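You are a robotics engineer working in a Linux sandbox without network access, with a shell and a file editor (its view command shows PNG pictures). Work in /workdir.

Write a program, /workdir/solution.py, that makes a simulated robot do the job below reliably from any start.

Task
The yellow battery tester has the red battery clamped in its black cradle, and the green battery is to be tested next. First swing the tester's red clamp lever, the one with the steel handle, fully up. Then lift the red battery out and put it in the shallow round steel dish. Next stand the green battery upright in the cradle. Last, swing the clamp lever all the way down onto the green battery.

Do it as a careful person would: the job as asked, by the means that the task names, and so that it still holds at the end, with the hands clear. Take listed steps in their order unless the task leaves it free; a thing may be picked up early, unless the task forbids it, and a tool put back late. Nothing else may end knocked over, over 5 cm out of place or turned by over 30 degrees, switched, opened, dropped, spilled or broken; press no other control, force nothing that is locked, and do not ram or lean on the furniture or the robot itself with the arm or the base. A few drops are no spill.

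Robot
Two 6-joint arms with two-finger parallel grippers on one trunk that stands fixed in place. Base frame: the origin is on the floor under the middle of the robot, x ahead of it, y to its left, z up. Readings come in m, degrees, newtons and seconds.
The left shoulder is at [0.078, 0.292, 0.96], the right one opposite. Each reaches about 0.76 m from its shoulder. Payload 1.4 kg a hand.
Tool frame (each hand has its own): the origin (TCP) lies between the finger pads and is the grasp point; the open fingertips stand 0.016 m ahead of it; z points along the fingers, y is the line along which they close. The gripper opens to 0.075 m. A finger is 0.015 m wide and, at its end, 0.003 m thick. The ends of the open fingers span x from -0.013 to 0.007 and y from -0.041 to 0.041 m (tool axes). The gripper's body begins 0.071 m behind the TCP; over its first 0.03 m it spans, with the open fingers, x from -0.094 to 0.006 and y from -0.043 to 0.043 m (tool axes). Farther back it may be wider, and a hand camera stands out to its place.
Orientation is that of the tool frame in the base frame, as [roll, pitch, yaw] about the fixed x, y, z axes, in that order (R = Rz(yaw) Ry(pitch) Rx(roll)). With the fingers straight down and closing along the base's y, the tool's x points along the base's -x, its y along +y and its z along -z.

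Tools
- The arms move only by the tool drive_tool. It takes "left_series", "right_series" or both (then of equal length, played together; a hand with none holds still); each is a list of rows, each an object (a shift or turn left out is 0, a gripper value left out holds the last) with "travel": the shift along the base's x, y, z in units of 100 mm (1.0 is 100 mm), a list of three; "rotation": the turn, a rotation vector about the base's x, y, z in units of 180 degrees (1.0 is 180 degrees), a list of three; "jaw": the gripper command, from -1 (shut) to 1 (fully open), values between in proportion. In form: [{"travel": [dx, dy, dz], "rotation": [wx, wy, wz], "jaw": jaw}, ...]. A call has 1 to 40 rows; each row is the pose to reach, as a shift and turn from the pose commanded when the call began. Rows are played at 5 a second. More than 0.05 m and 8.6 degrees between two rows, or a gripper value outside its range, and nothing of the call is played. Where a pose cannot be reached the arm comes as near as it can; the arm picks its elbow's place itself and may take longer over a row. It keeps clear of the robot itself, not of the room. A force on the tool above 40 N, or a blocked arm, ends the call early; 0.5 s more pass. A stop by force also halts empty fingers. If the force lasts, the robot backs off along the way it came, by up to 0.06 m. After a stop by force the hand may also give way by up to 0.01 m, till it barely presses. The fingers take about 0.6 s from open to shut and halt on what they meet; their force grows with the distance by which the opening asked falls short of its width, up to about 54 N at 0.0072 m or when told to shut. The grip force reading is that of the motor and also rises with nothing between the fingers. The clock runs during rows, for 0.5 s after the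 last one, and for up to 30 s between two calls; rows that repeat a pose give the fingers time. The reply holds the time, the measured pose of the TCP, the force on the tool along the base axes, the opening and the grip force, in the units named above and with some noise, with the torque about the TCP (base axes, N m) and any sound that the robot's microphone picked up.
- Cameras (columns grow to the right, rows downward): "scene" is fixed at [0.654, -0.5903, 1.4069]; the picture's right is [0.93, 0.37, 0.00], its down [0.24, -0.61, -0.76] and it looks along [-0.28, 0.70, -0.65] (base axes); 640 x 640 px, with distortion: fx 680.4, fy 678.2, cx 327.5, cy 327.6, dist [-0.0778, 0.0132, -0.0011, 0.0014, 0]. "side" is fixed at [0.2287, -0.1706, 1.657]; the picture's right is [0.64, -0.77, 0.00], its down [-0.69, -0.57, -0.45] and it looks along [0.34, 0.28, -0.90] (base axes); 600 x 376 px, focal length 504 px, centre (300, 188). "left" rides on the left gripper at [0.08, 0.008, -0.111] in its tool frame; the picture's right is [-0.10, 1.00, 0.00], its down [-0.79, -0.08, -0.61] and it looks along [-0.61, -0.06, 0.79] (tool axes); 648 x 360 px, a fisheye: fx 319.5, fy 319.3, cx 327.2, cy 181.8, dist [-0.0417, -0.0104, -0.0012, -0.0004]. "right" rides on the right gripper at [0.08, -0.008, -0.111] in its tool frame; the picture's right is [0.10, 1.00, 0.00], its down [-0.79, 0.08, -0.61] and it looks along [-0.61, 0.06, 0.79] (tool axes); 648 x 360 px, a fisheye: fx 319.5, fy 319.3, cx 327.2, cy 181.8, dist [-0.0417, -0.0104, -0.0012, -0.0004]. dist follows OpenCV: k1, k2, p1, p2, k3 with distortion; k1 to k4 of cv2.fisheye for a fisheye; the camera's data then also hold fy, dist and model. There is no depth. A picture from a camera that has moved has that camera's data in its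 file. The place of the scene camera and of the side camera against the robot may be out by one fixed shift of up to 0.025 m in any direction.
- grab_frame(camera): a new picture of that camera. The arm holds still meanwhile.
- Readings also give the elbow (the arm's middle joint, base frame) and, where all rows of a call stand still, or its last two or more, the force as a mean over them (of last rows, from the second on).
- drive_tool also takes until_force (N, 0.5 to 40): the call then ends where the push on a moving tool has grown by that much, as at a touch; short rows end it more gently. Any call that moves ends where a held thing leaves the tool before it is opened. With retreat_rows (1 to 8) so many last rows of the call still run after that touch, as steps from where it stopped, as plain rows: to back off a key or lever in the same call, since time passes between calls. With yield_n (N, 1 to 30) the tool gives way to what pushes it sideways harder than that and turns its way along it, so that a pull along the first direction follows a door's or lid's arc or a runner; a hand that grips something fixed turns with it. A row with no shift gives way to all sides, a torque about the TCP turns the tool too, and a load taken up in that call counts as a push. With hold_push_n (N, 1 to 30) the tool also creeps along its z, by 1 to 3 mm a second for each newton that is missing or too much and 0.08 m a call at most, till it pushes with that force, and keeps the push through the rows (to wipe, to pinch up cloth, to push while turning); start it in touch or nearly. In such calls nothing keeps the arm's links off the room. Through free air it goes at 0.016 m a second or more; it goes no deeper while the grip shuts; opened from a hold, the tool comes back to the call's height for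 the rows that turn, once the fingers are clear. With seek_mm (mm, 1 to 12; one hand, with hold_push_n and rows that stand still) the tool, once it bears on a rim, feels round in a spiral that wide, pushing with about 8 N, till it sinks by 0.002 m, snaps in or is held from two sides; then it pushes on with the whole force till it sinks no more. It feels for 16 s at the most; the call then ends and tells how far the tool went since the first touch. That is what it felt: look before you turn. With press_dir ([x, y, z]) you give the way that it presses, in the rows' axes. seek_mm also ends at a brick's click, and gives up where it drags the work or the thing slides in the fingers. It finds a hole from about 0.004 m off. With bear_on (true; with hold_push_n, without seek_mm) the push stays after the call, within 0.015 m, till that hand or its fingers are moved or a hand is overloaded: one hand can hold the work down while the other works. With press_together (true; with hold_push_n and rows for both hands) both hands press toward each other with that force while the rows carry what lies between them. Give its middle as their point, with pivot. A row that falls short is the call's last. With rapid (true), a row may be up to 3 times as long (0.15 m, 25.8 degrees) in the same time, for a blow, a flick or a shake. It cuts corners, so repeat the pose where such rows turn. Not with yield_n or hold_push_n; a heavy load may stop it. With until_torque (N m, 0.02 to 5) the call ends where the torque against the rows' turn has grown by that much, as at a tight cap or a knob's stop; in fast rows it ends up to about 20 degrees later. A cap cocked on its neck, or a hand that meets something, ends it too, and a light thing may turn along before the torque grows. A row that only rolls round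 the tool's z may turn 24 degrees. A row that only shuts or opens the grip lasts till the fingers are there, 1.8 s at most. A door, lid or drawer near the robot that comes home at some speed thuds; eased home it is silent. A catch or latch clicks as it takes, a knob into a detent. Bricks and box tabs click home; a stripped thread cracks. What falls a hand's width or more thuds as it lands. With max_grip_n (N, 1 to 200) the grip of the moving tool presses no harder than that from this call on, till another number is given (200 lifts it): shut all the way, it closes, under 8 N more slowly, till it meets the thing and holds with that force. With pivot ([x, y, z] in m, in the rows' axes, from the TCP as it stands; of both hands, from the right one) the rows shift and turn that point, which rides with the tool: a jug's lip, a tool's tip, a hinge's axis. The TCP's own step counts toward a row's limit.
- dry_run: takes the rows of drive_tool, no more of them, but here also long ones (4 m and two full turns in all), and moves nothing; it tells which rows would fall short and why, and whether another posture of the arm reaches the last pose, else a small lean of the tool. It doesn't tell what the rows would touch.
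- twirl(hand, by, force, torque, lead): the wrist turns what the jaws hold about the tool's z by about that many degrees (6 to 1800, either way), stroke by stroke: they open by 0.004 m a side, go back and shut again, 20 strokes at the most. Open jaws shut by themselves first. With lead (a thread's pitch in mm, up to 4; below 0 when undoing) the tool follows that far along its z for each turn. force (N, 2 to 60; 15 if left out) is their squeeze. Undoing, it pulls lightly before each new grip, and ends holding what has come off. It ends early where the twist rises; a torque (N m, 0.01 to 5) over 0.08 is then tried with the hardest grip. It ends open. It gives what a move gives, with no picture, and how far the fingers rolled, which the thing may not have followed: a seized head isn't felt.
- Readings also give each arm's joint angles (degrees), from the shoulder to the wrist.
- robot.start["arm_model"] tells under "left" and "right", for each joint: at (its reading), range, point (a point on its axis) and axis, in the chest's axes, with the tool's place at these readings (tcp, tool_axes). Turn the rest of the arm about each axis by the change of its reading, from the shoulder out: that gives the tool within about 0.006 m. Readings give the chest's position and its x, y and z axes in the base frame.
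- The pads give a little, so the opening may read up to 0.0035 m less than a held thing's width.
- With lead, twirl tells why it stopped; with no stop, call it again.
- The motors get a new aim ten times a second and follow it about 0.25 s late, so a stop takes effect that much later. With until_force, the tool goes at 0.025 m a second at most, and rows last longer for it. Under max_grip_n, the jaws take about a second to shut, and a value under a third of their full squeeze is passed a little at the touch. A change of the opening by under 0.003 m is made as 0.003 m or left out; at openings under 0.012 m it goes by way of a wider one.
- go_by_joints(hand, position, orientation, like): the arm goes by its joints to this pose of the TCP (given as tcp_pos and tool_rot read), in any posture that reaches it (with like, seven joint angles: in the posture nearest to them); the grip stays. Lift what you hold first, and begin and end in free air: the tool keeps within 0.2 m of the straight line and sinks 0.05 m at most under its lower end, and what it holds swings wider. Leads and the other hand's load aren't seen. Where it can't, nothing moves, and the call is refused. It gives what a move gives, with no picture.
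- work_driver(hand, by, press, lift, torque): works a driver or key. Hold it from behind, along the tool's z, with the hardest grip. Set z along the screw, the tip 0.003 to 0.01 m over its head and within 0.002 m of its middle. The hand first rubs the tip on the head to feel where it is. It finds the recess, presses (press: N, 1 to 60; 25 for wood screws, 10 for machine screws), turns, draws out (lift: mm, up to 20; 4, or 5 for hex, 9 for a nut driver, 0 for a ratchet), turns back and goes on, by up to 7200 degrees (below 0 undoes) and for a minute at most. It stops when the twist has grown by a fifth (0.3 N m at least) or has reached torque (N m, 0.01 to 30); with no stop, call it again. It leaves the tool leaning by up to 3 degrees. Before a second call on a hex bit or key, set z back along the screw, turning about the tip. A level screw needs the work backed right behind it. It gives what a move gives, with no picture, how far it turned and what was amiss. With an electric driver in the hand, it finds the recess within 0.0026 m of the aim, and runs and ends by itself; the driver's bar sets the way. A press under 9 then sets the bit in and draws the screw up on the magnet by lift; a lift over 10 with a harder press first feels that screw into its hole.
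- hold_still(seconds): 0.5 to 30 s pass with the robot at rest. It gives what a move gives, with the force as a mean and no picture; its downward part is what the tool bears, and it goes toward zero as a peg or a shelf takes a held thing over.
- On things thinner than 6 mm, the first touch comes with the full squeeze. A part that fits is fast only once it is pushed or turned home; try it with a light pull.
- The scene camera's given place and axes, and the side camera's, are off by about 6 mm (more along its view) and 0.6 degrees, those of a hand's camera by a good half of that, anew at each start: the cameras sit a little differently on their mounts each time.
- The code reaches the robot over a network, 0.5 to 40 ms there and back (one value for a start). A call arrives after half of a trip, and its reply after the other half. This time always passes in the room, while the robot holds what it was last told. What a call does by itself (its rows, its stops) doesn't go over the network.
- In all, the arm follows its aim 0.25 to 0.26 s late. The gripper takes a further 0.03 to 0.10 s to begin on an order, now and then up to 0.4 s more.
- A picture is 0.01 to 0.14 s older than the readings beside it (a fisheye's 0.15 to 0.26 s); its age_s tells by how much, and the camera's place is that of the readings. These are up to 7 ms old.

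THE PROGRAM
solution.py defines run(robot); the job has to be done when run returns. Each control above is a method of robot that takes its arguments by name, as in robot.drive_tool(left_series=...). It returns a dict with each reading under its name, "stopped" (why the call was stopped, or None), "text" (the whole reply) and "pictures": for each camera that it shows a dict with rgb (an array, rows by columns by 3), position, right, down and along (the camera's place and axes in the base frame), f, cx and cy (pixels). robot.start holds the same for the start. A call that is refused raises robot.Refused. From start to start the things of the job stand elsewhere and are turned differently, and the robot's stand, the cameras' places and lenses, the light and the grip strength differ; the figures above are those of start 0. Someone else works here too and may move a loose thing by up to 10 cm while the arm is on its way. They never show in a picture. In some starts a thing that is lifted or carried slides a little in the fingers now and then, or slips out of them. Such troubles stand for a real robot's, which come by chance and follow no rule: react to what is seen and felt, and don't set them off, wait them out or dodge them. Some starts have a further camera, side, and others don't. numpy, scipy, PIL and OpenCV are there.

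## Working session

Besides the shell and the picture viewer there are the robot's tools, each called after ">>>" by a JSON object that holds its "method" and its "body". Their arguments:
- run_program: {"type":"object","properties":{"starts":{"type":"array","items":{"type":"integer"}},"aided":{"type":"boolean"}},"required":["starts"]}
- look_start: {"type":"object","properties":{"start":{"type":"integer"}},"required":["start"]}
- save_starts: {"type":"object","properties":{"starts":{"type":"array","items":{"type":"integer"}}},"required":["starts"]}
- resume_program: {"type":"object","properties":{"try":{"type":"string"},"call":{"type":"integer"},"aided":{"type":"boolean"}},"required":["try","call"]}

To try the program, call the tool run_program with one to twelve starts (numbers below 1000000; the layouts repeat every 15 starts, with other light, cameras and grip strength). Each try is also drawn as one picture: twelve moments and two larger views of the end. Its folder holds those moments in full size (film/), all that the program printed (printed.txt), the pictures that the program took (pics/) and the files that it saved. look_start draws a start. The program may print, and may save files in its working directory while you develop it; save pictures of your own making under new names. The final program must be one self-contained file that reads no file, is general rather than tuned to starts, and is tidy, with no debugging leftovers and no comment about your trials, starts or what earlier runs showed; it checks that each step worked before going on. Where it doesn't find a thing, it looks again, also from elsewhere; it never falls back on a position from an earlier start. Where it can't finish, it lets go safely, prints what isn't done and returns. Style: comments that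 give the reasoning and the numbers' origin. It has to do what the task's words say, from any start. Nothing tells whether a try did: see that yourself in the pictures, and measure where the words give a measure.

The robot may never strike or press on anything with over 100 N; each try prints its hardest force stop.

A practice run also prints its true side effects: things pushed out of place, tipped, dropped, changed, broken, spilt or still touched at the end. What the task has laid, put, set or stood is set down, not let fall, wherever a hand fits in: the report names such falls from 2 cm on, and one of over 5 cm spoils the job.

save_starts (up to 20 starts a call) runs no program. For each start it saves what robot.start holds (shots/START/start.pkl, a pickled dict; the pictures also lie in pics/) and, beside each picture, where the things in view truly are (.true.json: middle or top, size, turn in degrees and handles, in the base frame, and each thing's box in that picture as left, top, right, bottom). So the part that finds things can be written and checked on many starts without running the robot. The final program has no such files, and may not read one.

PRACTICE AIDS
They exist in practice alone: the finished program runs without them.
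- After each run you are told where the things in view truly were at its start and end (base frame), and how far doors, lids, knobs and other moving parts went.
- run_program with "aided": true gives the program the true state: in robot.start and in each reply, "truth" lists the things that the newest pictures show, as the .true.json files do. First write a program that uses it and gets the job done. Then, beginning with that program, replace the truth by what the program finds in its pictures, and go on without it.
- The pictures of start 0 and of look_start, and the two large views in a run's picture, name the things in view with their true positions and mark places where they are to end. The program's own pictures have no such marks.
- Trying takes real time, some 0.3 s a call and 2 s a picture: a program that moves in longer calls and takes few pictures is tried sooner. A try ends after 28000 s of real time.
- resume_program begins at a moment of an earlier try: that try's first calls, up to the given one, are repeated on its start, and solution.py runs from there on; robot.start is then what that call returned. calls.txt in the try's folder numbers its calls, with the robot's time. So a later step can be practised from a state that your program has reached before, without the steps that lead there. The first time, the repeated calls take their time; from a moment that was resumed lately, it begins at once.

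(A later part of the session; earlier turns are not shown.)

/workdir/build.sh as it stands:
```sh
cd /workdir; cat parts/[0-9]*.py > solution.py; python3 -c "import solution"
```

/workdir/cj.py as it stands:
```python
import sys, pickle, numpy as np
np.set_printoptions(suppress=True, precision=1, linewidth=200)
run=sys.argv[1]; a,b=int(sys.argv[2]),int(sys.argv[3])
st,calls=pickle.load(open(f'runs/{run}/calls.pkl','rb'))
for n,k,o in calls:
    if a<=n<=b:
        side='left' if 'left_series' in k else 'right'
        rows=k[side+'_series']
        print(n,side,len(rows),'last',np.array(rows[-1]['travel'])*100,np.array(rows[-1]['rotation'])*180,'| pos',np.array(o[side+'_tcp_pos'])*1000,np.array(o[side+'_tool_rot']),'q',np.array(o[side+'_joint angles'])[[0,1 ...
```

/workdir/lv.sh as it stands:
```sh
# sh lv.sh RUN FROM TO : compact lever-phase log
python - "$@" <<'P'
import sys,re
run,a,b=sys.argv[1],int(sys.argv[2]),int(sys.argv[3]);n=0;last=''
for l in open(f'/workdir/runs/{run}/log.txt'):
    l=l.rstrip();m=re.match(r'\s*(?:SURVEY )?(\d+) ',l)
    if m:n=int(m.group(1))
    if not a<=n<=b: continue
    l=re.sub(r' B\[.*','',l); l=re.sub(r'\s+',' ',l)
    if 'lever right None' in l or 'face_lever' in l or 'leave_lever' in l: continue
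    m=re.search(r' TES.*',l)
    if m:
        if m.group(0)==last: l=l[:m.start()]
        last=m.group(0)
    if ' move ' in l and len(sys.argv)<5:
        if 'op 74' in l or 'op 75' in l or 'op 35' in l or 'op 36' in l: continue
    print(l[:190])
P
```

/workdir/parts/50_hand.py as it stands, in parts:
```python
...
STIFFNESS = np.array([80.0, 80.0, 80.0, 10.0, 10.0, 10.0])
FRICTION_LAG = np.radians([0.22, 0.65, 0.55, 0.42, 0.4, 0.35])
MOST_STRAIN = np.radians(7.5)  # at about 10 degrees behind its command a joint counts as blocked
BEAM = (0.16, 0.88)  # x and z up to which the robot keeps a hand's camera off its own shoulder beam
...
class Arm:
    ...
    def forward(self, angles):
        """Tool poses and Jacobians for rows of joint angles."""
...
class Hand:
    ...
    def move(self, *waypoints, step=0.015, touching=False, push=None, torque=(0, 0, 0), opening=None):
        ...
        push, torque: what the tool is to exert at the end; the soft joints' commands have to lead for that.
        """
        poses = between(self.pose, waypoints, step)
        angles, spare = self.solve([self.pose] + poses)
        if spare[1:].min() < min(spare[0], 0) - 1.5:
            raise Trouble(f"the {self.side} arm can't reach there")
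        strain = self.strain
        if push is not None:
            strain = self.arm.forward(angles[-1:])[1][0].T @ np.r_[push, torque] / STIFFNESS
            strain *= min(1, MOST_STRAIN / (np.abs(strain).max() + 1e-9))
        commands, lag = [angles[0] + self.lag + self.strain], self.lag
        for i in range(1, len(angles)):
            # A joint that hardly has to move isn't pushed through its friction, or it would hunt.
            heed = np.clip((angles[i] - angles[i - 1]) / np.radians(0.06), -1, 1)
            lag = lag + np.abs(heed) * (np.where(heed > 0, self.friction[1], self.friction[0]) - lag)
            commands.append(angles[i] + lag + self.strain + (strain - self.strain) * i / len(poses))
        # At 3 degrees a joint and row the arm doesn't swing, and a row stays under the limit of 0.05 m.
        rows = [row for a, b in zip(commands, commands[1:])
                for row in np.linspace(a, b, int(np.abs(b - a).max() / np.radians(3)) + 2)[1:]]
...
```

>>> {"method": "run_program", "body": {"starts": [0,29,6,28], "aided": true}}

```text
start 0: the program ran to its end; ended at 570 s after 202 calls; force stops 0; side effects: none; picture: runs/019_start0/film.png
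truly, at the start (base frame, m): battery tester contact arm middle [0.609, 0.074, 0.884], turned to 1.2 degrees (shut 0.0, open 100.0); torch battery middle [0.6, 0.074, 0.837], turned -90.0 degrees; steel parts dish middle [0.511, -0.183, 0.793], turned -167.0 degrees; torch battery middle [0.601, 0.168, 0.81], turned -99.0 degrees; battery tester cradle top [0.6, 0.074, 0.807], turned -90.0 degrees; battery tester test button middle [0.587, -0.01, 0.811], slid to -0.0 (shut 0.0, open 0.005); battery tester middle [0.621, 0.03, 0.826], turned -90.0 degrees
truly, at the end (base frame, m): battery tester contact arm middle [0.603, 0.072, 0.884], turned to 1.2 degrees (shut 0.0, open 100.0); torch battery middle [0.594, 0.071, 0.837], turned -81.0 degrees; steel parts dish middle [0.511, -0.183, 0.793], turned -167.0 degrees; torch battery middle [0.601, 0.168, 0.81], turned -99.0 degrees; battery tester cradle top [0.594, 0.071, 0.807], turned -81.0 degrees; battery tester test button middle [0.596, -0.014, 0.811], slid to -0.0 (shut 0.0, open 0.005); battery tester middle [0.622, 0.031, 0.826], turned -81.0 degrees; new spark plug middle [0.71, 0.238, 0.829], turned -90.0 degrees; dry ball bearing middle [0.65, -0.207, 0.787], turned -90.0 degrees; cylinder head middle [0.71, 0.283, 0.799], turned -90.0 degrees; old spark plug middle [0.71, 0.328, 0.829], turned -90.0 degrees; combination spanner middle [0.61, 0.395, 0.783], turned -90.0 degrees; socket middle [0.73, 0.41, 0.797], turned -90.0 degrees; bearing packer lid middle [0.746, -0.312, 0.827], turned to -0.0 degrees (shut 0.0, open 100.0); brake disc middle [0.98, 0.19, 0.786], turned -90.0 degrees; bearing packer middle [0.77, -0.357, 0.809], turned -90.0 degrees
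truly, parts that move: battery tester contact arm turns from 0 (shut) to 100 (open) degrees: 1.2 at the start, 1.2 to 1.2 on the way, 1.2 at the end; battery tester test button slides from 0 (shut) to 5 (open) mm: -0 at the start, -0 to -0 on the way, -0 at the end; bearing packer lid turns from 0 (shut) to 100 (open) degrees: -0 at the start, -0 to -0 on the way, -0 at the end; bearing packer lever turns from 0 (shut) to 14 (open) degrees: -0 at the start, -0 to -0 on the way, -0 at the end
4 Step: swing the lever up
34 Trouble: the right arm didn't finish a move (stopped in row 4 (right hand): the arm was blocked (hand on something outside); the commanded pose is now the measured one)
40 Step: swing the lever up
52 Trouble: the right arm didn't finish a move (stopped in row 4 (right hand): the arm was blocked (hand on something outside); the commanded pose is now the measured one)
58 Step: swing the lever up
70 Trouble: the right arm didn't finish a move (stopped in row 4 (right hand): the arm was blocked (hand on something outside); the commanded pose is now the measured one)
76 Step: swing the lever up
88 Trouble: the right arm didn't finish a move (stopped in row 4 (right hand): the arm was blocked (hand on something outside); the commanded pose is now the measured one)
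94 Step: swing the lever up
106 Trouble: the right arm didn't finish a move (stopped in row 4 (right hand): the arm was blocked (hand on something outside); the commanded pose is now the measured one)
112 Step: swing the lever up
126 Trouble: the right arm didn't finish a move (stopped in row 4 (right hand): the arm was blocked (hand on something outside); the commanded pose is now the measured one)
132 Step: swing the lever up
148 Trouble: the right arm didn't finish a move (stopped in row 4 (right hand): the arm was blocked (hand on something outside); the commanded pose is now the measured one)
154 Step: swing the lever up
166 Trouble: the right arm didn't finish a move (stopped in row 4 (right hand): the arm was blocked (hand on something outside); the commanded pose is now the measured one)
172 Step: swing the lever up
184 Trouble: the right arm didn't finish a move (stopped in row 4 (right hand): the arm was blocked (hand on something outside); the commanded pose is now the measured one)
190 Step: swing the lever up
202 Trouble: the right arm didn't finish a move (stopped in row 4 (right hand): the arm was blocked (hand on something outside); the commanded pose is now the measured one)

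start 29: the program ran to its end; ended at 570 s after 280 calls; force stops 0; side effects: none; picture: runs/019_start29/film.png
truly, at the start (base frame, m): battery tester contact arm middle [0.609, 0.061, 0.884], turned to 1.2 degrees (shut 0.0, open 100.0); torch battery middle [0.599, 0.061, 0.837], turned -90.0 degrees; steel parts dish middle [0.51, -0.16, 0.793], turned -90.0 degrees; torch battery middle [0.6, 0.18, 0.81], turned -90.0 degrees; battery tester cradle top [0.599, 0.061, 0.807], turned -90.0 degrees; dry ball bearing middle [0.65, -0.22, 0.787], turned -90.0 degrees; battery tester test button middle [0.587, -0.023, 0.811], slid to -0.0 (shut 0.0, open 0.005); bearing packer lid middle [0.746, -0.325, 0.827], turned to -0.0 degrees (shut 0.0, open 100.0); bearing packer lever middle [0.748, -0.425, 0.876], turned to -0.0 degrees (shut 0.0, open 14.0); sanding block middle [0.64, -0.58, 0.797], turned -90.0 degrees; bearing packer middle [0.77, -0.37, 0.809], turned -90.0 degrees; battery tester middle [0.62, 0.017, 0.826], turned -90.0 degrees
truly, at the end (base frame, m): battery tester contact arm middle [0.613, 0.056, 0.884], turned to 1.2 degrees (shut 0.0, open 100.0); torch battery middle [0.522, -0.161, 0.814], turned -132.0 degrees; steel parts dish middle [0.51, -0.16, 0.793], turned -90.0 degrees; torch battery middle [0.607, 0.056, 0.837], turned -87.0 degrees; battery tester cradle top [0.604, 0.056, 0.807], turned -92.0 degrees
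truly, parts that move: battery tester contact arm turns from 0 (shut) to 100 (open) degrees: 1.2 at the start, 1.1 to 100 on the way, 1.2 at the end; battery tester test button slides from 0 (shut) to 5 (open) mm: -0 at the start, -0 to -0 on the way, -0 at the end; bearing packer lid turns from 0 (shut) to 100 (open) degrees: -0 at the start, -0 to -0 on the way, -0 at the end; bearing packer lever turns from 0 (shut) to 14 (open) degrees: -0 at the start, -0 to -0 on the way, -0 at the end
4 Step: swing the lever up
59 Step: swing the lever up
120 Step: put the red battery in the dish
166 Step: stand the green battery in the cradle
217 Step: swing the lever down
280 Done.

start 6: the program ran to its end; ended at 399 s after 168 calls; force stops 0; side effects: none; picture: runs/019_start6/film.png
truly, at the start (base frame, m): battery tester contact arm middle [0.459, 0.118, 0.884], turned to 1.1 degrees (shut 0.0, open 100.0); torch battery middle [0.449, 0.118, 0.837], turned -90.0 degrees; steel parts dish middle [0.287, -0.153, 0.793], turned 179.0 degrees; torch battery middle [0.376, 0.11, 0.81], turned 9.0 degrees; battery tester cradle top [0.45, 0.118, 0.807], turned -90.0 degrees; dry ball bearing middle [0.5, -0.163, 0.787], turned -90.0 degrees; bearing packer lid middle [0.596, -0.268, 0.827], turned to -0.0 degrees (shut 0.0, open 100.0); bearing packer lever middle [0.598, -0.368, 0.876], turned to -0.0 degrees (shut 0.0, open 14.0); bearing packer middle [0.62, -0.313, 0.809], turned -90.0 degrees; battery tester test button middle [0.437, 0.034, 0.811], slid to -0.0 (shut 0.0, open 0.005); battery tester middle [0.47, 0.074, 0.826], turned -90.0 degrees; sanding block middle [0.49, -0.58, 0.797], turned -90.0 degrees; new spark plug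 middle [0.56, 0.282, 0.829], turned -90.0 degrees; polishing pad middle [0.6, -0.58, 0.794]; cylinder head middle [0.56, 0.327, 0.799], turned -90.0 degrees; old spark plug middle [0.56, 0.372, 0.829], turned -90.0 degrees
truly, at the end (base frame, m): battery tester contact arm middle [0.464, 0.119, 0.884], turned to 1.2 degrees (shut 0.0, open 100.0); torch battery middle [0.295, -0.153, 0.814], turned -159.0 degrees; steel parts dish middle [0.287, -0.153, 0.793], turned 179.0 degrees; torch battery middle [0.457, 0.12, 0.837], turned 2.0 degrees; battery tester cradle top [0.455, 0.119, 0.807], turned -91.0 degrees; combination spanner middle [0.46, 0.439, 0.783], turned -90.0 degrees; sanding block middle [0.49, -0.58, 0.797], turned -90.0 degrees; old spark plug middle [0.56, 0.372, 0.829], turned -90.0 degrees; bearing packer lever middle [0.598, -0.368, 0.876], turned to -0.0 degrees (shut 0.0, open 14.0); new spark plug middle [0.56, 0.282, 0.829], turned -90.0 degrees; cylinder head middle [0.56, 0.327, 0.799], turned -90.0 degrees; socket middle [0.58, 0.46, 0.797], turned -90.0 degrees; bearing packer lid middle [0.596, -0.268, 0.827], turned to -0.0 degrees (shut 0.0, open 100.0)
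truly, parts that move: battery tester contact arm turns from 0 (shut) to 100 (open) degrees: 1.1 at the start, 0.9 to 99.4 on the way, 1.2 at the end; bearing packer lid turns from 0 (shut) to 100 (open) degrees: -0 at the start, -0 to -0 on the way, -0 at the end; bearing packer lever turns from 0 (shut) to 14 (open) degrees: -0 at the start, -0 to -0 on the way, -0 at the end; battery tester test button slides from 0 (shut) to 5 (open) mm: -0 at the start, -0 to -0 on the way, -0 at the end
4 Step: swing the lever up
43 Step: swing the lever up
74 Step: put the red battery in the dish
103 Step: stand the green battery in the cradle
134 Step: swing the lever down
168 Done.

start 28: the program ran to its end; ended at 635 s after 288 calls; force stops 0; side effects: none; picture: runs/019_start28/film.png
truly, at the start (base frame, m): battery tester contact arm middle [0.609, 0.111, 0.884], turned to 1.2 degrees (shut 0.0, open 100.0); torch battery middle [0.599, 0.111, 0.837], turned -90.0 degrees; steel parts dish middle [0.51, -0.11, 0.793], turned -90.0 degrees; torch battery middle [0.6, 0.23, 0.81], turned -90.0 degrees; battery tester cradle top [0.599, 0.111, 0.807], turned -90.0 degrees; battery tester test button middle [0.587, 0.027, 0.811], slid to -0.0 (shut 0.0, open 0.005); battery tester middle [0.62, 0.067, 0.826], turned -90.0 degrees
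truly, at the end (base frame, m): battery tester contact arm middle [0.611, 0.115, 0.884], turned to 1.2 degrees (shut 0.0, open 100.0); torch battery middle [0.516, -0.112, 0.814], turned -142.0 degrees; steel parts dish middle [0.51, -0.11, 0.793], turned -90.0 degrees; torch battery middle [0.604, 0.114, 0.837], turned -72.0 degrees; battery tester cradle top [0.602, 0.115, 0.807], turned -90.0 degrees; combination spanner middle [0.61, 0.432, 0.783], turned -90.0 degrees
truly, parts that move: battery tester contact arm turns from 0 (shut) to 100 (open) degrees: 1.2 at the start, 0.9 to 100 on the way, 1.2 at the end; battery tester test button slides from 0 (shut) to 5 (open) mm: -0 at the start, -0 to -0 on the way, -0 at the end; bearing packer lid turns from 0 (shut) to 100 (open) degrees: -0 at the start, -0 to -0 on the way, -0 at the end; bearing packer lever turns from 0 (shut) to 14 (open) degrees: -0 at the start, -0 to -0 on the way, -0 at the end
4 Step: swing the lever up
35 Trouble: the right arm didn't finish a move (stopped in row 4 (right hand): the arm was blocked (hand on something outside); the commanded pose is now the measured one)
41 Step: swing the lever up
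54 Trouble: the right arm didn't finish a move (stopped in row 4 (right hand): the arm was blocked (hand on something outside); the commanded pose is now the measured one)
60 Step: swing the lever up
100 Step: swing the lever up
166 Step: put the red battery in the dish
197 Step: stand the green battery in the cradle
237 Step: swing the lever down
288 Done.
```

```bash
cd /workdir; python cj.py 019_start0 29 34; python cj.py 019_start0 49 52; sh lv.sh 019_start0 26 35 a;  python cj.py 019_start28 32 35; python cj.py 019_start28 51 54; python cj.py 019_start28 69 75;python cj.py 019_start29 32 37; grep -A14 "^ *34 \|^34" runs/019_start0/calls.txt | head -5 | cut -c1-400
```

```text
30 right 6 last [ 10.7  11.9 -23.3] [ 0.2 -0.3 -0.1] | pos [582.9  15.6 821.7] [-179.1   50.8 -133.1] q [ 28.3  52.9  76.7   0.9  76.5 -12. ] F [-4.6, -2.7, 0.5] None
32 right 5 last [ -2.8  -1.8 -14.3] [-0.7  0.1  0.3] | pos [584.7  16.1 813.3] [-178.6   51.3 -132.7] q [ 28.3  53.9  77.4  -1.3  76.7 -12. ] F [0.3, -0.8, 1.4] None
33 right 4 last [-18.8 -10.1 -33.4] [-2.9  5.2 -0.1] | pos [584.9  17.  811.5] [-178.    51.5 -132.3] q [ 28.5  54.2  77.5  -1.9  77.  -12.2] F [-2.0, -2.5, 5.8] None
34 right 4 last [-33.3 -17.2 -46.9] [-4.7  7.8 -0.1] | pos [592.   22.7 815.2] [-176.8   54.  -131. ] q [ 28.6  54.7  77.3  -5.   76.8 -12.2] F [0.4, 1.3, -0.6] stopped in row 4 (right hand): the arm w
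50 right 5 last [ -3.6  -3.9 -16.2] [-0.4  0.8  0.8] | pos [581.9  15.5 812.9] [-178.9   50.4 -132.9] q [ 28.4  53.8  77.1   0.1  76.8 -12.1] F [-2.0, -0.9, 2.0] None
51 right 4 last [-20.4  -9.8 -32.3] [-3.2  5.5 -0.1] | pos [581.   17.6 811.5] [-178.9   50.6 -132.5] q [ 28.6  53.9  77.2  -0.4  76.6 -12.2] F [-2.5, -2.0, 6.2] None
52 right 4 last [-33.7 -15.9 -47.6] [-4.7  7.7  0. ] | pos [587.1  25.1 815.3] [-178.2   53.3 -131.6] q [ 28.8  54.4  77.2  -3.7  76.2 -11.9] F [1.5, 1.2, 0.8] stopped in row 4 (right hand): the arm w
 26 t75 r move [-66. -81.3 105.2] err [-1.7 -0.1 1.1] [-0.1 -0.1 -0. ] F [-4. -3. 1.] My 0.04 op 75.1 str
 27 right loc tester sh 0.93 n 225 d [-0. 0.6 1. ] [-0. -0.1 -0.2] LEV 1.2 TES [0.622, 0.031, 0.826] -81.0 t0
 28 t77 r move [-38.5 -63. 69.8] err [-0. 0.4 0.4] [-0.3 0.3 0.1] F [-4. -2. 1.] My 0.05 op 0.0 str
 29 right loc tester sh 0.85 n 262 d [-0.6 1. 0.8] [-0. -0. -0.1] LEV 1.2
 30 t80 r move [-25.3 -53.9 46.4] err [0.3 0.4 1.3] [0.3 0.1 0. ] F [-5. -3. 0.] My 0.04 op 0.0 str
 31 right loc tester sh 0.72 n 229 d [-0.3 0.1 -0.1] [-0. 0. -0.] LEV 1.2
 32 t82 r move [-23.2 -54. 38. ] err [2.4 0.8 2.9] [ 0.5 -0.5 0. ] F [ 0. -1. 1.] My 0.07 op 0.0 str [ 0.1 0.1 0.2 0. 0.2 -0.1]
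 33 t84 r move [-22.8 -53.1 36.2] err [ 0.2 0.9 -1.8] [-0.1 -0.4 -0.1] F [-2. -2. 6.] My 0.03 op 0.0 str [0.2 2. 1.1 3. 0.4 0. ]
 ! stopped in row 4 (right hand): the arm was blocked (hand on something outside); the commanded pose is now the measured one
## Trouble: the right arm didn't finish a move (stopped in row 4 (right hand): the arm was blocked (hand on something outside); the commanded pose is now the measured one)
 > withdraw []
 35 t88 r move [-46.3 -66.2 66.9] err [-4.4 0.4 -7.7] [-0.9 1.1 0.2] F [ 5. 4. -1.] My 0.04 op 0.0 str
33 right 5 last [ -2.3  -5.  -15. ] [0.1 0.8 0.3] | pos [573.5  55.4 823.3] [ 175.7   46.7 -128.4] q [ 30.7  60.2  59.2  16.9  70.8 -15.1] F [-0.8, -0.7, 2.5] None
34 right 3 last [-17.5  -9.  -31.2] [-3.2  4.4 -0.1] | pos [574.1  56.2 821.3] [ 175.5   47.  -128.3] q [ 30.6  60.5  59.4  16.3  70.4 -15.1] F [0.3, -0.4, 5.7] None
35 right 4 last [-30.3 -16.2 -46.8] [-5.   6.8  0. ] | pos [579.5  63.2 825.3] [ 176.4   49.5 -127.2] q [ 30.7  60.6  59.7  13.3  69.9 -15.1] F [-1.6, -1.1, 0.6] stopped in row 4 (right hand): the arm w
52 right 6 last [ -7.2   0.7 -18.4] [-0.   1.2  0.7] | pos [573.5  58.9 823.2] [ 175.6   47.2 -128.5] q [ 30.9  60.3  59.5  16.   70.7 -14.7] F [1.8, 0.3, 2.6] None
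53 right 3 last [-17.1  -9.3 -33.4] [-3.3  4.4 -0.2] | pos [571.8  61.5 821.5] [ 175.4   47.4 -128.4] q [ 31.1  60.5  59.7  15.5  70.6 -14.6] F [-3.4, -2.5, 5.5] None
54 right 4 last [-30.7 -15.3 -47.8] [-5.1  6.8  0.1] | pos [576.1  72.4 825.9] [ 176.3   50.2 -126.7] q [ 31.6  60.8  59.7  12.4  70.  -14.6] F [0.1, 0.8, 0.5] stopped in row 4 (right hand): the arm w
69 right 6 last [ 12.5  14.6 -17. ] [ 0.5 -1.1 -0.9] | pos [576.5  55.3 834.8] [ 175.6   46.4 -129.4] q [ 30.6  60.   56.8  19.7  71.4 -14.4] F [-3.7, -3.9, 1.0] None
70 right 3 last [-7.1 -1.1 -9.1] [-0.5  1.1  1. ] | pos [571.   53.7 825.4] [ 175.2   45.4 -129.2] q [ 30.7  60.2  58.2  19.3  71.2 -14.7] F [-3.3, -1.9, 0.4] None
71 right 4 last [ 4.5  3.2 12.6] [ 0.8 -1.3  0.1] | pos [574.6  56.2 831.9] [ 175.5   46.4 -128.9] q [ 30.7  60.1  57.4  19.1  71.  -14.7] F [2.5, 0.5, -1.4] None
73 right 5 last [ -4.2  -0.4 -19.1] [-0.4  1.   0.1] | pos [572.5  59.9 823.3] [ 175.7   46.7 -128.4] q [ 31.1  60.6  58.5  17.2  71.1 -14.7] F [0.1, -0.6, 2.1] None
74 right 3 last [-17.1  -9.1 -32.8] [-3.3  4.4 -0.1] | pos [571.8  60.2 821.5] [ 175.8   46.4 -128.5] q [ 31.2  60.8  58.5  17.2  71.3 -14.6] F [0.9, -1.4, 6.9] None
75 right 4 last [-28.5 -16.3 -47.6] [-5.1  6.6 -0.2] | pos [570.8  60.2 818.5] [ 175.8   46.1 -128.4] q [ 31.3  61.1  58.5  17.3  71.4 -14.7] F [-4.7, -4.9, 13.7] None
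32 right 5 last [ -3.9  -3.9 -17.6] [-0.4  1.1 -0.3] | pos [585.2   2.8 817. ] [-177.4   45.1 -115.5] q [ 25.3  58.4  62.9  19.4  65.7 -29.2] F [-5.1, -3.5, 2.5] None
33 right 3 last [-19.   -7.  -28.2] [-2.7  4.6 -0. ] | pos [584.6   3.7 815.8] [-177.3   45.2 -115.3] q [ 25.4  58.3  63.3  19.   65.7 -29.3] F [1.6, -0.4, 9.0] None
34 right 4 last [-30.1 -11.9 -42.8] [-4.   6.6  0.1] | pos [583.4   3.4 814.1] [-177.6   44.8 -115.5] q [ 25.5  58.5  63.1  19.5  65.8 -29.3] F [-2.7, -3.3, 14.3] None
35 left 16 last [ 53.5 -33.8 -39.5] [-17.2 -16.7 -25.2] | pos [595.7  88.3 922.7] [175.7  63.5 103.8] q [ 10.3  44.3  73.2  18.3  38.4 -41. ] F [-5.8, -0.7, 1.0] None
37 left 4 last [ -3.5 -12.6 -13.5] [ 2.  -0.4 -0.5] | pos [594.4  75.4 914.1] [173.5  62.4 101. ] q [ 12.   45.1  73.3  17.3  40.  -41.6] F [-0.4, -0.5, 1.7] None
34 85.4 s drive_tool
35 87.7 s drive_tool
36 95.5 s drive_tool
37 104.2 s drive_tool
38 106.1 s drive_tool
```

```bash
cd /workdir && python - <<'E'
def sub(path, a, b, n=1):
    s=open(path).read(); assert s.count(a)>=1, (path,a); open(path,'w').write(s.replace(a,b,n))
H='parts/50_hand.py'; J='parts/70_job.py'
sub(H,'''MOST_STRAIN = np.radians(7.5)  # at about 10 degrees behind its command a joint counts as blocked''','''MOST_LEAD = 0.075  # at 0.09 to 0.1 m behind its command a hand counts as blocked''')
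sub(H,'''            strain = self.arm.forward(angles[-1:])[1][0].T @ np.r_[push, torque] / STIFFNESS
            strain *= min(1, MOST_STRAIN / (np.abs(strain).max() + 1e-9))
''','''            J = self.arm.forward(angles[-1:])[1][0]
            strain = J.T @ np.r_[push, torque] / STIFFNESS
            strain *= min(1, MOST_LEAD / (np.linalg.norm(J[:3] @ strain) + 1e-9))
''')
E
sh build.sh; sh lv.sh 019_start29 20 170 a| grep -v "loc red\|loc green\|find_cells\|dish s" | cut -c1-150
```

```text
 20 t54 l move [-48.8 1.7 120.4] err [-0.4 1.3 -1.3] [-0.4 0.1 0. ] F [ 4. -3. -2.] My 0.05 op 32.8 str
 21 t62 l move [-30.1 74. 164.4] err [ 0.1 -1. -0.6] [-0. 0.2 -0.1] F [-4. 1. -1.] My -0.05 op 75.0 str
 22 scene loc tester sh 0.99 n 303 d [1.5 2. 0.1] [ 0. -0. -1.] LEV 1.2 TES [0.621, 0.019, 0.826] -81.0 t0
 TESTER off home [-5.8 -2.3] 9.0
 23 left loc tester sh 0.87 n 171 d [17.3 5.6 -7.9] [ 3. -3.6 -1.5] LEV 1.2 TES [0.621, 0.019, 0.826] -81.0 t0
 23 lever left [1.09, 0.82] LEV 1.2
 > hold_tester []
 24 t73 r move [ -72.6 -113.9 166.1] err [0.1 0.4 0.2] [ 0.2 -0.1 0. ] F [-6. -2. -2.] My -0.04 op 75.0 str
 25 right loc tester sh 0.96 n 172 d [-4.3 8.4 -3.7] [-0.6 -2. 4.2] LEV 1.2
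 26 t75 r move [-48.4 -88. 112.6] err [ 1.8 -0.5 2.1] [ 0.1 -0.5 -0.1] F [-3. -2. 1.] My 0.07 op 75.0 str
 27 right loc tester sh 0.94 n 251 d [0.1 0.1 1.4] [-0.1 -0.1 -0.2] LEV 1.2
 28 t77 r move [-32.1 -65.2 71.9] err [-0.3 0.3 -0.4] [-0.2 0.1 0.1] F [-6. -3. 1.] My 0.03 op 0.0 str
 29 right loc tester sh 0.96 n 310 d [-0.2 0. 0.8] [-0. 0. -0.1] LEV 1.2
 30 t79 r move [-24.4 -55. 45.4] err [-1.5 -0.5 -0.7] [-0.1 0.1 0.2] F [-6. -3. 1.] My 0.03 op 0.0 str
 31 right loc tester sh 0.86 n 288 d [ 0.2 -0. 0.1] [ 0. -0. -0.1] LEV 1.2
 32 t81 r move [-23.8 -55.2 38.7] err [-1. -0.6 2.6] [-0. 0.4 -0.4] F [-5. -4. 2.] My 0.05 op 0.0 str [ 0. 0.4 0. -0.6 0. 0. ]
 33 t82 r move [-24.3 -54.2 37.5] err [-0.6 0.9 -1.2] [ 0.1 -0.1 0.1] F [ 2. -0. 9.] My 0.05 op 0.0 str [0.3 2. 1.1 2. 0.6 0. ]
 34 t83 r move [-25.5 -54.3 35.8] err [-1.2 -0.3 -1.7] [-0.3 0.4 0. ] F [-3. -3. 14.] My -0.01 op 0.0 str [0.8 5.1 2.7 5.1 1.4 0. ]
 > take_lever []
 target tilt 60 yaw -82
 35 t87 l move [ 5.8 34.5 133.7] err [2.3 0.6 2.1] [ 0.2 -0.6 0.1] F [-6. -1. 1.] My -0.01 op 64.1 str
 36 left loc tester sh 0.77 n 102 d [-1.5 7.4 1.1] [ 1.4 -1.3 -0.6] LEV 1.2 TES [0.622, 0.02, 0.826] -81.0 t0
 37 t89 l move [ 5.9 17.2 123.2] err [ 0.4 -1.6 0.6] [ 0.1 -0.1 -0.1] F [-0. -0. 2.] My 0.07 op 64.1 str
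 38 left loc tester sh 0.76 n 122 d [-0.9 -3. -0.1] [0.2 0.2 0.1] LEV 1.2
 39 t92 l move [ 9.3 0.4 112.7] err [0.9 0.6 1.1] [ 0.1 -0.2 0. ] F [-6. 2. 0.] My 0.01 op 64.1 str
 40 grip 40.3 F 58.7
 41 t94 l move [ 10.5 0.9 112.4] err [ 0.3 1.1 -0.3] [0.1 0.1 0.1] F [-5. 0. 0.] My -0.36 op 40.3 str [ 0. 0.1 0.1 1.1 -0.4 1. ]
 42 t96 l move [ 11. 2.1 112.3] err [ 0.1 1.2 -0.3] [ 0. -0.2 0.3] F [-6. -0. 0.] My -0.53 op 40.3 str [ 0. 0.5 -0.5 2.3 -0.7 1.5]
 43 t97 l move [ 11.2 2.3 112.3] err [-0.1 0.2 -0.2] [ 0.1 -0.2 0.1] F [-6. -1. 0.] My -0.60 op 40.3 str [-0. 0.4 -0. 2.4 -0.8 2. ]
 44 t98 l move [ 11.3 2.2 112.4] err [-0.1 -0. -0.1] [0.1 0.1 0. ] F [-5. 0. -0.] My -0.54 op 40.3 str [-0. 0.3 0.3 2.6 -0.9 2.5]
 45 t99 l move [ 11.4 2.2 112.5] err [-0.1 -0. -0.1] [0. 0. 0.2] F [-5. 1. -0.] My -0.54 op 40.3 str [-0. 0.5 0.1 3.5 -1.2 3. ]
 46 t100 l move [ 11.4 2.3 112.7] err [-0.2 0.1 -0. ] [-0.1 0.5 0.3] F [-4. 0. -0.] My -0.41 op 40.0 str [ 0. 0.5 0.5 3.7 -1.1 3.4]
 47 t101 l move [ 7.6 3.4 114.1] err [-4.1 0.5 1.2] [-0.6 2.9 1.4] F [-3. -0. 1.] My -0.21 op 40.0 str [ 0. 0.8 0.5 4.2 -1.3 1.7]
 48 t103 l move [ 4.7 4.7 115. ] err [-3.3 0.8 0.6] [-0.6 2.8 1.4] F [-3. -1. 1.] My -0.27 op 40.0 str [ 0. 0.8 0.6 4.8 -1.5 2.2]
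 49 t104 l move [ 1.1 6.1 116.4] err [-3.9 0.8 1.1] [-0.7 3.7 1.9] F [-2. -1. 2.] My -0.28 op 40.0 str [ 0. 0.7 0.7 5.3 -1.6 1.9]
 50 t106 l move [ 2.1 6.3 117.2] err [0.9 0.3 0.8] [ 0.1 -0.4 -0.1] F [-4. 1. 0.] My 0.02 op 40.0 str
 52 t109 l move [ -3.7 41.4 133.8] err [-6.2 -3.3 -4.1] [ 0. 1.8 -0.7] F [ 6. -0. 0.] My -0.02 op 66.1 str
 > withdraw []
 53 t110 r move [-16.6 -47.3 38.7] err [7.7 8.3 2.9] [ 1.9 -2.1 0.7] F [4. 2. 0.] My -0.05 op 0.0 str
 54 t112 r move [-38.6 -71.7 68.4] err [-2.8 -2.4 -9.5] [-0.7 1.1 0.1] F [ 3. 2. -0.] My -0.05 op 0.0 str
 56 t124 l move [-295.1 415.8 251.1] err [-6.6 -2.6 1.1] [-1.3 -0.1 0.5] F [ 0. -1. -2.] My -0.08 op 66.1 str
 58 t135 r move [-420.5 -412.3 250.2] err [ 1.6 -0. 0.2] [0.3 0.5 0. ] F [-0. 2. -3.] My -0.07 op 0.0 str
 59 scene loc tester sh 0.98 n 289 d [-11.6 3.9 -0. ] [0. 0. 4.5] LEV 13.4
 59 lever scene [13.63, 0.95] LEV 13.4
SURVEY 59 tester [589.4 57.9 780. ] 13.6 lev 13.6 {'red': (array([-0.5, 0.3, 56.4]), 0), 'green': (array([ 44.6, 110.2, 29.1]), 2)} dish [-120.2 -200.
 TESTER off home [-17.4 1.6] 13.5
## Step: swing the lever up
 61 t147 l move [-79.9 -1.9 153.1] err [-4.3 -3. -1.9] [-1.7 -0.2 0.2] F [1. 0. 2.] My 0.03 op 75.0 str
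 62 left loc tester sh 0.81 n 182 d [ 5.5 -20.1 -2.8] [-6. -1.4 1.3] LEV 13.4 TES [0.613, 0.025, 0.826] -77.0 t0
 62 lever left [12.62, 0.85] LEV 13.4
 > stroke [102.0]
 > take_lever []
 target tilt 78 yaw -0
 63 t156 l move [-51. -0.1 125. ] err [-6.9 -1.8 -6.1] [-0.3 0.7 -0.6] F [0. 0. 2.] My 0.06 op 31.1 str
 64 t157 l move [-49.6 2.5 122.2] err [-6.2 1. -8.9] [ 0.1 1. -0.2] F [-3. 2. 0.] My -0.01 op 31.1 str
 65 t158 l move [-47. 1.5 126.1] err [-3.4 0.7 -5. ] [ 0.1 0.3 -0. ] F [-3. 3. 1.] My 0.02 op 31.1 str
 66 left loc tester sh 0.63 n 98 d [-5.8 4.6 7.5] [-1.5 -1. 1.6] LEV 13.4
 67 t160 l move [-28.4 -0.3 123.2] err [-2.1 -0.8 -4.2] [-1. 0.3 -0.5] F [-3. 1. 0.] My 0.01 op 31.1 str
 68 t162 l move [-27.6 1.1 124.2] err [-1.6 0.8 -3.2] [-0.3 0.3 0.1] F [-3. 2. 1.] My -0.03 op 31.1 str
 69 t163 l move [-27. 0.4 125.6] err [-0.9 0.2 -1.8] [-0.5 0.2 0.1] F [-2. 2. 0.] My -0.07 op 31.1 str
 70 left loc tester sh 0.62 n 87 d [-1.3 -1. 0.1] [-0.8 1.2 2.1] LEV 13.4
 71 t165 l move [ -5.5 -1.9 122.4] err [-0.4 -2. -0.4] [-1.6 -0.6 -0.5] F [-4. 2. 1.] My -0.04 op 31.1 str
 72 t166 l move [ -6.4 -0.2 119.5] err [-1.6 -0.6 -3.3] [-0. 0.4 -0.2] F [-1. 1. 1.] My 0.00 op 31.1 str
 73 t168 l move [ -4.9 0.4 124.2] err [-0.3 0.4 1.4] [-0.4 -0.2 0. ] F [ 1. -1. -3.] My 0.05 op 31.1 str
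 74 grip 7.3 F 59.6
 75 t177 l move [ 40.6 -8.4 140.2] err [-1. 2.6 -5. ] [-0.4 0. 0.5] F [-9. 4. -2.] My -0.10 op 7.3 str [ 0. 1.7 -4.3 2.6 0. -0.5]
 76 t179 l move [ 24.4 2.9 140.3] err [ 0.3 -0. 0.1] [-0. -0.2 0. ] F [ 8. -5. 6.] My 0.12 op 7.3 str
 78 t182 l move [ -8.1 3.6 162.6] err [-4. 0.2 0.6] [-0.3 0.3 0.1] F [ 6. -4. 2.] My 0.06 op 33.3 str
 79 t185 l move [-76.5 0.1 157.2] err [-1.5 0.1 2.2] [-0.6 -0.3 0.5] F [ 5. -2. 1.] My 0.05 op 75.0 str
 80 scene loc tester sh 0.99 n 294 d [-10.1 4.9 0. ] [0. 0. 4.9] LEV 53.0 TES [0.614, 0.024, 0.826] -85.0 t0
 TESTER off home [-10.1 4.9] 4.9
 81 left loc tester sh 0.80 n 153 d [ 10.4 -11.7 -3. ] [-0. -1.4 -4.5] LEV 53.0 TES [0.614, 0.024, 0.826] -85.0 t0
 81 lever left [51.72, 0.99] LEV 53.0
 > stroke [102.0]
 > take_lever []
 target tilt 78 yaw 0
 82 t194 l move [-37.7 1.5 134.1] err [-2.6 1.3 -2.1] [ 0.5 0.8 -0.4] F [1. 1. 2.] My 0.05 op 40.9 str
 83 left loc tester sh 0.74 n 129 d [-5.5 -0.2 6.7] [-2.1 -1.3 1.5] LEV 53.0
 84 t196 l move [-15.4 -0.5 136.7] err [ 2.2 -0.3 4.3] [-1. -0.9 0.1] F [-5. 2. 2.] My 0.07 op 40.9 str
 85 t197 l move [-21.4 1.9 125. ] err [-4. 1.6 -7.4] [ 1. 1.1 -0.2] F [ 0. -1. 1.] My 0.02 op 40.9 str
 86 t199 l move [-15.9 0. 136.3] err [1.7 0.2 3.9] [-0.5 -0.6 0.2] F [-1. 1. -1.] My 0.03 op 40.9 str
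 87 t200 l move [-20.4 -2. 128.4] err [-2.6 -2.2 -4. ] [ 0.1 0.5 -0.7] F [ 0. -0. 1.] My 0.00 op 40.9 str
 88 t201 l move [-17.2 0.7 136. ] err [0.3 0.7 3.6] [ 0.1 -0.4 0.1] F [ 1. 0. -2.] My 0.06 op 40.9 str
 89 left loc tester sh 0.76 n 109 d [0.6 1.9 2.1] [-0.2 -0.1 -0.2] LEV 53.0
 90 t204 l move [ 3.6 -3. 131.9] err [-0. -3. 4.1] [-0.7 -0.7 -0.5] F [-4. 2. 0.] My -0.03 op 40.9 str
 91 t205 l move [ 4.2 0.4 127.5] err [ 0.3 0.5 -0.3] [0.2 0.1 0.1] F [-3. 1. 1.] My -0.06 op 40.9 str
 92 grip 17.1 F 54.4
 93 t214 l move [ 39.9 -5.8 134.8] err [-2.9 1.6 -5.6] [0.4 0.3 0.3] F [-9. 6. -4.] My -0.10 op 17.1 str [-0.1 1. -3. 1.5 -0.4 0. ]
 94 t216 l move [ 30.6 2.6 134.8] err [ 0.5 -0. -0. ] [ 0. -0.1 0.1] F [ 8. -4. 4.] My 0.12 op 17.1 str
 96 t219 l move [ 3.7 2.3 166.3] err [-0.4 0.3 7.1] [-0.2 -0.8 0.2] F [ 7. -4. 2.] My 0.04 op 43.1 str
 97 t223 l move [-74.3 -1.5 163.2] err [ 0.7 -1.5 8.2] [-0.3 -0.8 0.2] F [ 5. -2. 1.] My 0.11 op 75.0 str
 98 t224 l move [-74.7 0.7 156.6] err [0.3 0.7 1.6] [ 0. -0.5 0. ] F [-2. -1. 0.] My 0.02 op 75.0 str
 99 scene loc tester sh 0.94 n 284 d [-13. 4.6 -0. ] [-0. -0. 2.4] LEV 92.8 TES [0.609, 0.023, 0.826] -88.0 t0
 TESTER off home [-13. 4.6] 2.4
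 100 left loc tester sh 0.87 n 144 d [ 5.6 -4.1 -10.2] [ 0.9 1.1 -2.5] LEV 92.8 TES [0.609, 0.023, 0.826] -88.0 t0
 100 lever left [92.69, 0.98] LEV 92.8
 > stroke [102.0]
 > take_lever []
 target tilt 78 yaw 0
 101 t232 l move [ -6.6 0.6 146. ] err [-0.3 0.6 1.3] [ 0.5 -0.2 -0.2] F [-0. -1. 1.] My 0.05 op 40.9 str
 102 left loc tester sh 0.85 n 131 d [-4.1 1.4 7.6] [-0.9 -2.6 2.9] LEV 92.8
 103 t234 l move [ 14.2 -1. 147.6] err [ 3. -0.9 6.6] [-0.1 -0.7 -0.2] F [-4. 2. 0.] My 0.06 op 40.9 str
 104 t235 l move [ 9.2 -0.2 140. ] err [-2. -0.3 -1. ] [ 0.3 0.1 -0.2] F [ 2. -0. 2.] My 0.01 op 40.9 str
 105 left loc tester sh 0.66 n 107 d [-3.3 -2.7 1.1] [-0.2 1. 0.2] LEV 92.8
 106 t238 l move [ 32.2 -3.5 139.2] err [-0.4 -3.5 2.8] [-0.3 -0.6 -0.6] F [-3. 1. 0.] My -0.08 op 40.9 str
 107 t239 l move [ 33.4 0.8 135.9] err [ 0.6 0.8 -0.5] [0. 0.1 0.2] F [-3. 2. 2.] My 0.01 op 40.9 str
 108 grip 17.1 F 54.1
 109 t244 l move [ 52.8 -5. 137.1] err [-0.7 0.7 0.9] [ 0.2 -0.2 0. ] F [-6. 3. -1.] My -0.27 op 17.1 str [-0. 0.2 -0.4 0.4 -0.1 0.3]
 110 t245 l move [ 40. 2. 137.3] err [-0. 0.1 0.2] [ 0. -0.1 -0. ] F [-2. 2. -0.] My -0.20 op 17.1 str
 112 t248 l move [ 1.6 -0.5 158.2] err [-1.1 -1.7 6.5] [-0.4 -0.6 -0.2] F [ 4. -2. -1.] My 0.07 op 43.1 str
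 113 t254 l move [-75.9 -1. 159.5] err [-0.9 -1. 4.5] [-0.5 -0.4 0.1] F [-5. 4. -1.] My -0.06 op 75.0 str
 114 scene loc tester sh 0.98 n 306 d [-3.7 1.1 0. ] [ 0. -0. -0.2] LEV 99.1 TES [0.616, 0.018, 0.826] -90.0 t0
 TESTER off home [-3.7 1.1] -0.2
 115 left loc tester sh 0.84 n 152 d [ 6.2 -8.9 -10.5] [-1.3 1.5 -2.9] LEV 99.1 TES [0.616, 0.018, 0.826] -90.0 t0
 115 lever left [99.53, 0.99] LEV 99.1
 > withdraw []
 117 t265 l move [-354.5 360.6 260.5] err [-1.3 -1.8 10.5] [-1.5 -0.2 0.5] F [-1. -2. -3.] My 0.00 op 75.0 str
 118 t266 l move [-355.5 359.7 264.2] err [-2.3 -2.7 14.2] [-0.6 -1.1 0.3] F [1. 0. 2.] My 0.02 op 75.0 str
 119 t268 l move [-354.5 360.6 256.3] err [-1.3 -1.8 6.3] [-1. -0.1 0.3] F [-1. 1. 0.] My 0.00 op 75.0 str
 120 scene loc tester sh 0.98 n 304 d [ 0. 0. -0.] [ 0. -0. -0.] LEV 99.1
 120 lever scene [98.19, 0.9] LEV 99.1
SURVEY 120 tester [603.1 57.4 780. ] -0.0 lev 98.2 {'red': (array([-0.2, -0.1, 56.2]), 0), 'green': (array([ 3.5, 118.1, 29.1]), 2)} dish [ -83. -223.
 TESTER off home [-3.7 1.1] -0.2
## Step: put the red battery in the dish
 > pick ['red']
 grip chosen left (45, np.float64(-9.068427990454236))
 122 t280 l move [-46.7 5.3 114.7] err [-4.6 -1.3 3.1] [-0.9 -0.5 -0.5] F [ 1. -1. 2.] My 0.08 op 75.0 str
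 123 left loc tester sh 0.91 n 249 d [1.4 2.4 3.4] [ 0.9 -0.8 0.1] LEV 99.1 TES [0.616, 0.018, 0.826] -90.0 t0
 124 t282 l move [-22.9 4.6 94.8] err [-2.2 1.5 4.1] [-0.5 -0.8 0.1] F [-4. 2. 0.] My 0.08 op 65.0 str
 125 t283 l move [-21.5 -0.5 98.2] err [-0.8 -3.6 7.5] [-0.5 -1. -0.4] F [-5. 4. -0.] My -0.04 op 65.0 str
 126 t284 l move [-19.5 2.2 98.9] err [ 1.2 -0.9 8.2] [-0.6 -0.9 -0.2] F [-3. 0. 0.] My 0.00 op 65.0 str
 127 t286 l move [-20.9 -0.3 97.2] err [-0.2 -3.4 6.5] [-0.5 -0.7 0.1] F [-3. 2. 0.] My -0.03 op 65.0 str
 128 t287 l move [-21.9 1.2 95.6] err [-1.2 -1.9 4.9] [-0.5 0. -0.4] F [ 0. -1. 2.] My -0.01 op 65.0 str
 129 left loc tester sh 0.91 n 276 d [-0.6 -0.3 0. ] [ 0.1 -0. 0.1] LEV 99.1
 130 t289 l move [ 3.3 -2. 77.8] err [ 3.1 -1.7 8.5] [-0.6 -1.4 -0.1] F [-6. 3. 1.] My 0.02 op 65.0 str
 131 t291 l move [ 3.4 -0.9 77.8] err [ 3.2 -0.6 8.5] [-0.9 -1.1 0.3] F [-4. 2. 1.] My -0.05 op 65.0 str
 132 t292 l move [ 0.4 -4.4 76.8] err [ 0.2 -4.1 7.5] [-0.4 -0.8 -0.1] F [-2. 2. 0.] My 0.01 op 65.0 str
 133 t293 l move [-7.6 1.4 63.1] err [-7.8 1.7 -6.2] [ 0.3 1.2 -0.3] F [ 1. -1. 0.] My 0.03 op 65.0 str
 134 t295 l move [-0.2 -0.1 74.2] err [-0.4 0.2 4.9] [ 0. -0.3 -0.1] F [-3. 1. 1.] My 0.01 op 65.0 str
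 135 left loc tester sh 0.90 n 307 d [-0.2 0.1 0.2] [ 0.1 -0.1 0.2] LEV 99.1
 136 t296 l move [ 3.9 -3.7 77.8] err [ 3.4 -3.4 8.7] [-0.9 -1.6 -0.2] F [ 1. -0. 1.] My 0.06 op 65.0 str
 137 t298 l move [ 3.1 -1.4 76.7] err [ 2.6 -1.1 7.6] [-0.6 -1.1 0. ] F [-1. 0. 1.] My 0.00 op 65.0 str
 138 t299 l move [ 1.4 -2.3 75.7] err [ 0.9 -2. 6.6] [-0.4 -0.8 -0. ] F [-1. 1. 0.] My 0.04 op 65.0 str
 139 t300 l move [ 1.1 -1.7 75.1] err [ 0.6 -1.4 6. ] [-0.6 -0.4 -0.4] F [-5. 2. -0.] My -0.03 op 65.0 str
 140 t302 l move [-0.4 -2. 72.1] err [-0.9 -1.7 3. ] [-0.1 -0.5 -0.1] F [-0. 1. 1.] My -0.01 op 65.0 str
 141 grip 30.8 F 58.6
 142 t305 l move [-0.3 -2.5 72.4] err [ 1.2 -0.8 1.2] [-0.2 -0.5 -0.1] F [-1. 1. 0.] My -0.04 op 30.8 str [ 0. -0.5 -0.4 -1.1 0.1 0. ]
 143 t307 l move [ 1.7 -3.1 106.2] err [ 3.2 -1.4 9. ] [-0.6 -1.4 -0. ] F [ 0. 0. -4.] My -0.05 op 30.8 str [ 0. -0.5 -0.4 -1.1 0.1 0. ]
 144 t308 l move [ 0.2 -3.7 104.3] err [ 1.7 -2. 7.1] [-0.8 -0.7 -0.1] F [-6. 3. -2.] My -0.03 op 30.8 str [ 0. -0.5 -0.4 -1.1 0.1 0. ]
 145 t310 l move [-4.9 -1.2 96.2] err [-3.4 0.6 -1. ] [ 0.1 0.5 -0.2] F [0. 0. 1.] My 0.00 op 30.8 str [ 0. -0.5 -0.4 -1.1 0.1 0. ]
 146 left loc tester sh 0.89 n 233 d [-0.3 -2.6 0.5] [ 0. -0.1 -0.3] LEV 99.2
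 held [ 9.9 -0.7 12.4] axis [-0.741, -0.014, -0.672] foot [-4.5 1.1 50.8] lean 3.2
 > put_in_dish []
 147 t317 l move [ -86.1 -223.5 89.2] err [-1.9 -3. 1.4] [-0.8 0.2 -0.5] F [1. 0. 0.] My -0.01 op 30.8 str [ 0. -0.5 -0.4 -1.1 0.1 0. ]
 148 left loc tester sh 0.84 n 16 d [ 0.7 -2.8 2.8] [-0.5 -0.4 -0.3] LEV 99.2
 held [10.2 -0.7 9.7] axis [-0.728, -0.015, -0.685] foot [ -86.3 -225.3 46. ] lean 1.6
 150 t320 l move [ -77.3 -226. 69.9] err [ 3.6 -2.2 7.7] [-1.1 -0.6 -0. ] F [-7. 6. -0.] My -0.03 op 30.8 str [ 0. -0.5 -0.4 -1.1 0.1 0. ]
 151 t321 l move [ -83.5 -223. 57.5] err [-2.6 0.8 -4.7] [ 0.4 0.5 -0.4] F [ 3. -1. -0.] My 0.01 op 30.8 str [ 0. -0.5 -0.4 -1.1 0.1 0. ]
 152 t322 l move [ -76.2 -226.5 71.2] err [ 4.7 -2.7 9. ] [-1.3 -0.8 0.2] F [-1. 1. -3.] My -0.07 op 30.8 str [ 0. -0.5 -0.4 -1.1 0.1 0. ]
 153 t324 l move [ -82.1 -224.7 61.5] err [-1.2 -0.9 -0.7] [-0.1 0.1 0.1] F [-1. 2. -0.] My -0.04 op 30.8 str [ 0. -0.5 -0.4 -1.1 0.1 0. ]
 > lower [0.015]
 154 t325 l move [ -79.8 -224.3 58.4] err [ 1.1 -0.5 0.9] [-0.5 -0.1 -0.2] F [ 0. -0. 0.] My 0.02 op 30.8 str [ 0. -0.4 -0.4 -1.1 0.1 -0. ]
 155 t326 l move [ -82.9 -223.5 53.2] err [-2. 0.3 -1.2] [ 0. 0.3 -0.2] F [ 0. -0. -0.] My 0.01 op 30.8 str [ 0. -0.2 -0.4 -1. 0.4 -0. ]
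 156 t328 l move [ -77.9 -224.8 52.7] err [ 3. -1. 3.5] [-0.6 -0.6 -0.1] F [-1. 2. -0.] My 0.01 op 30.8 str [ 0. -0.1 -0.4 -1. 0.6 -0. ]
 157 t329 l move [ -79.4 -226.4 51.8] err [ 1.5 -2.6 3.1] [-0.7 -0.5 0.2] F [ 2. -3. 1.] My 0.10 op 30.8 str [ 0. -0.1 -0.3 -0.2 0.6 -0. ]
 158 t330 l move [ -78.5 -224.7 51.6] err [ 2.4 -0.9 3.8] [-0.8 -0.6 -0. ] F [-3. 2. 0.] My -0.06 op 30.8 str [ 0. 0.2 -0.3 0.8 0.6 -0. ]
 > let_stand []
 159 t332 l move [ -78.1 -225.3 51.8] err [ 0.4 -0.6 0.2] [-0.2 -0.1 -0.1] F [ 1. -2. 2.] My 0.00 op 30.8 str
 161 t336 l move [-102.7 -200.5 91. ] err [ 1. -2.1 5.8] [-0.5 -0.2 0.1] F [ 4. -4. -1.] My 0.03 op 56.8 str
 > withdraw []
 163 t349 l move [-353.5 359.5 259.5] err [-0.2 -2.9 9.5] [-1.1 0.2 0.1] F [-1. -3. -3.] My -0.04 op 56.8 str
 164 t350 l move [-354.3 361.5 264. ] err [-1. -0.9 14. ] [ 0.2 -1.1 0. ] F [ 2. -0. 2.] My 0.01 op 56.8 str
 165 t352 l move [-353.5 361.1 256.9] err [-0.2 -1.3 6.9] [-0.3 -0.3 0.6] F [-1. 1. 1.] My 0.03 op 56.8 str
 166 scene loc tester sh 0.98 n 294 d [-0. 0. -0.] [ 0. -0. -0.] LEV 99.2
 166 lever scene [98.18, 0.92] LEV 99.2
SURVEY 166 tester [603.1 57.4 780. ] -0.0 lev 98.2 {'red': (array([ -73.1, -224.6, 33.1]), 1), 'green': (array([ 3.6, 118. , 29.1]), 2)} dish [ -81.5 
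 TESTER off home [-3.7 1.1] -0.2
## Step: stand the green battery in the cradle
 > pick ['green']
 grip chosen left (45, np.float64(-12.819039428672523))
 167 t365 l move [-43.6 126.1 87.5] err [-5.8 -1.2 2.9] [-0.5 -0.3 -0.5] F [-0. 0. 2.] My 0.09 op 74.8 str
 168 left loc tester sh 0.92 n 164 d [ 3.8 4.4 -3.7] [ 1.3 -0.6 -0.2] LEV 99.2 TES [0.616, 0.018, 0.826] -90.0 t0
 169 t367 l move [-18.3 124.5 67.7] err [-1.3 0.8 5. ] [-0.4 -0.9 0.2] F [-5. -1. 0.] My 0.07 op 64.7 str
 170 t368 l move [-16.7 122.7 68.4] err [ 0.3 -1. 5.7] [-0.1 -0.9 0.1] F [-4. 1. 1.] My 0.01 op 64.7 str
```

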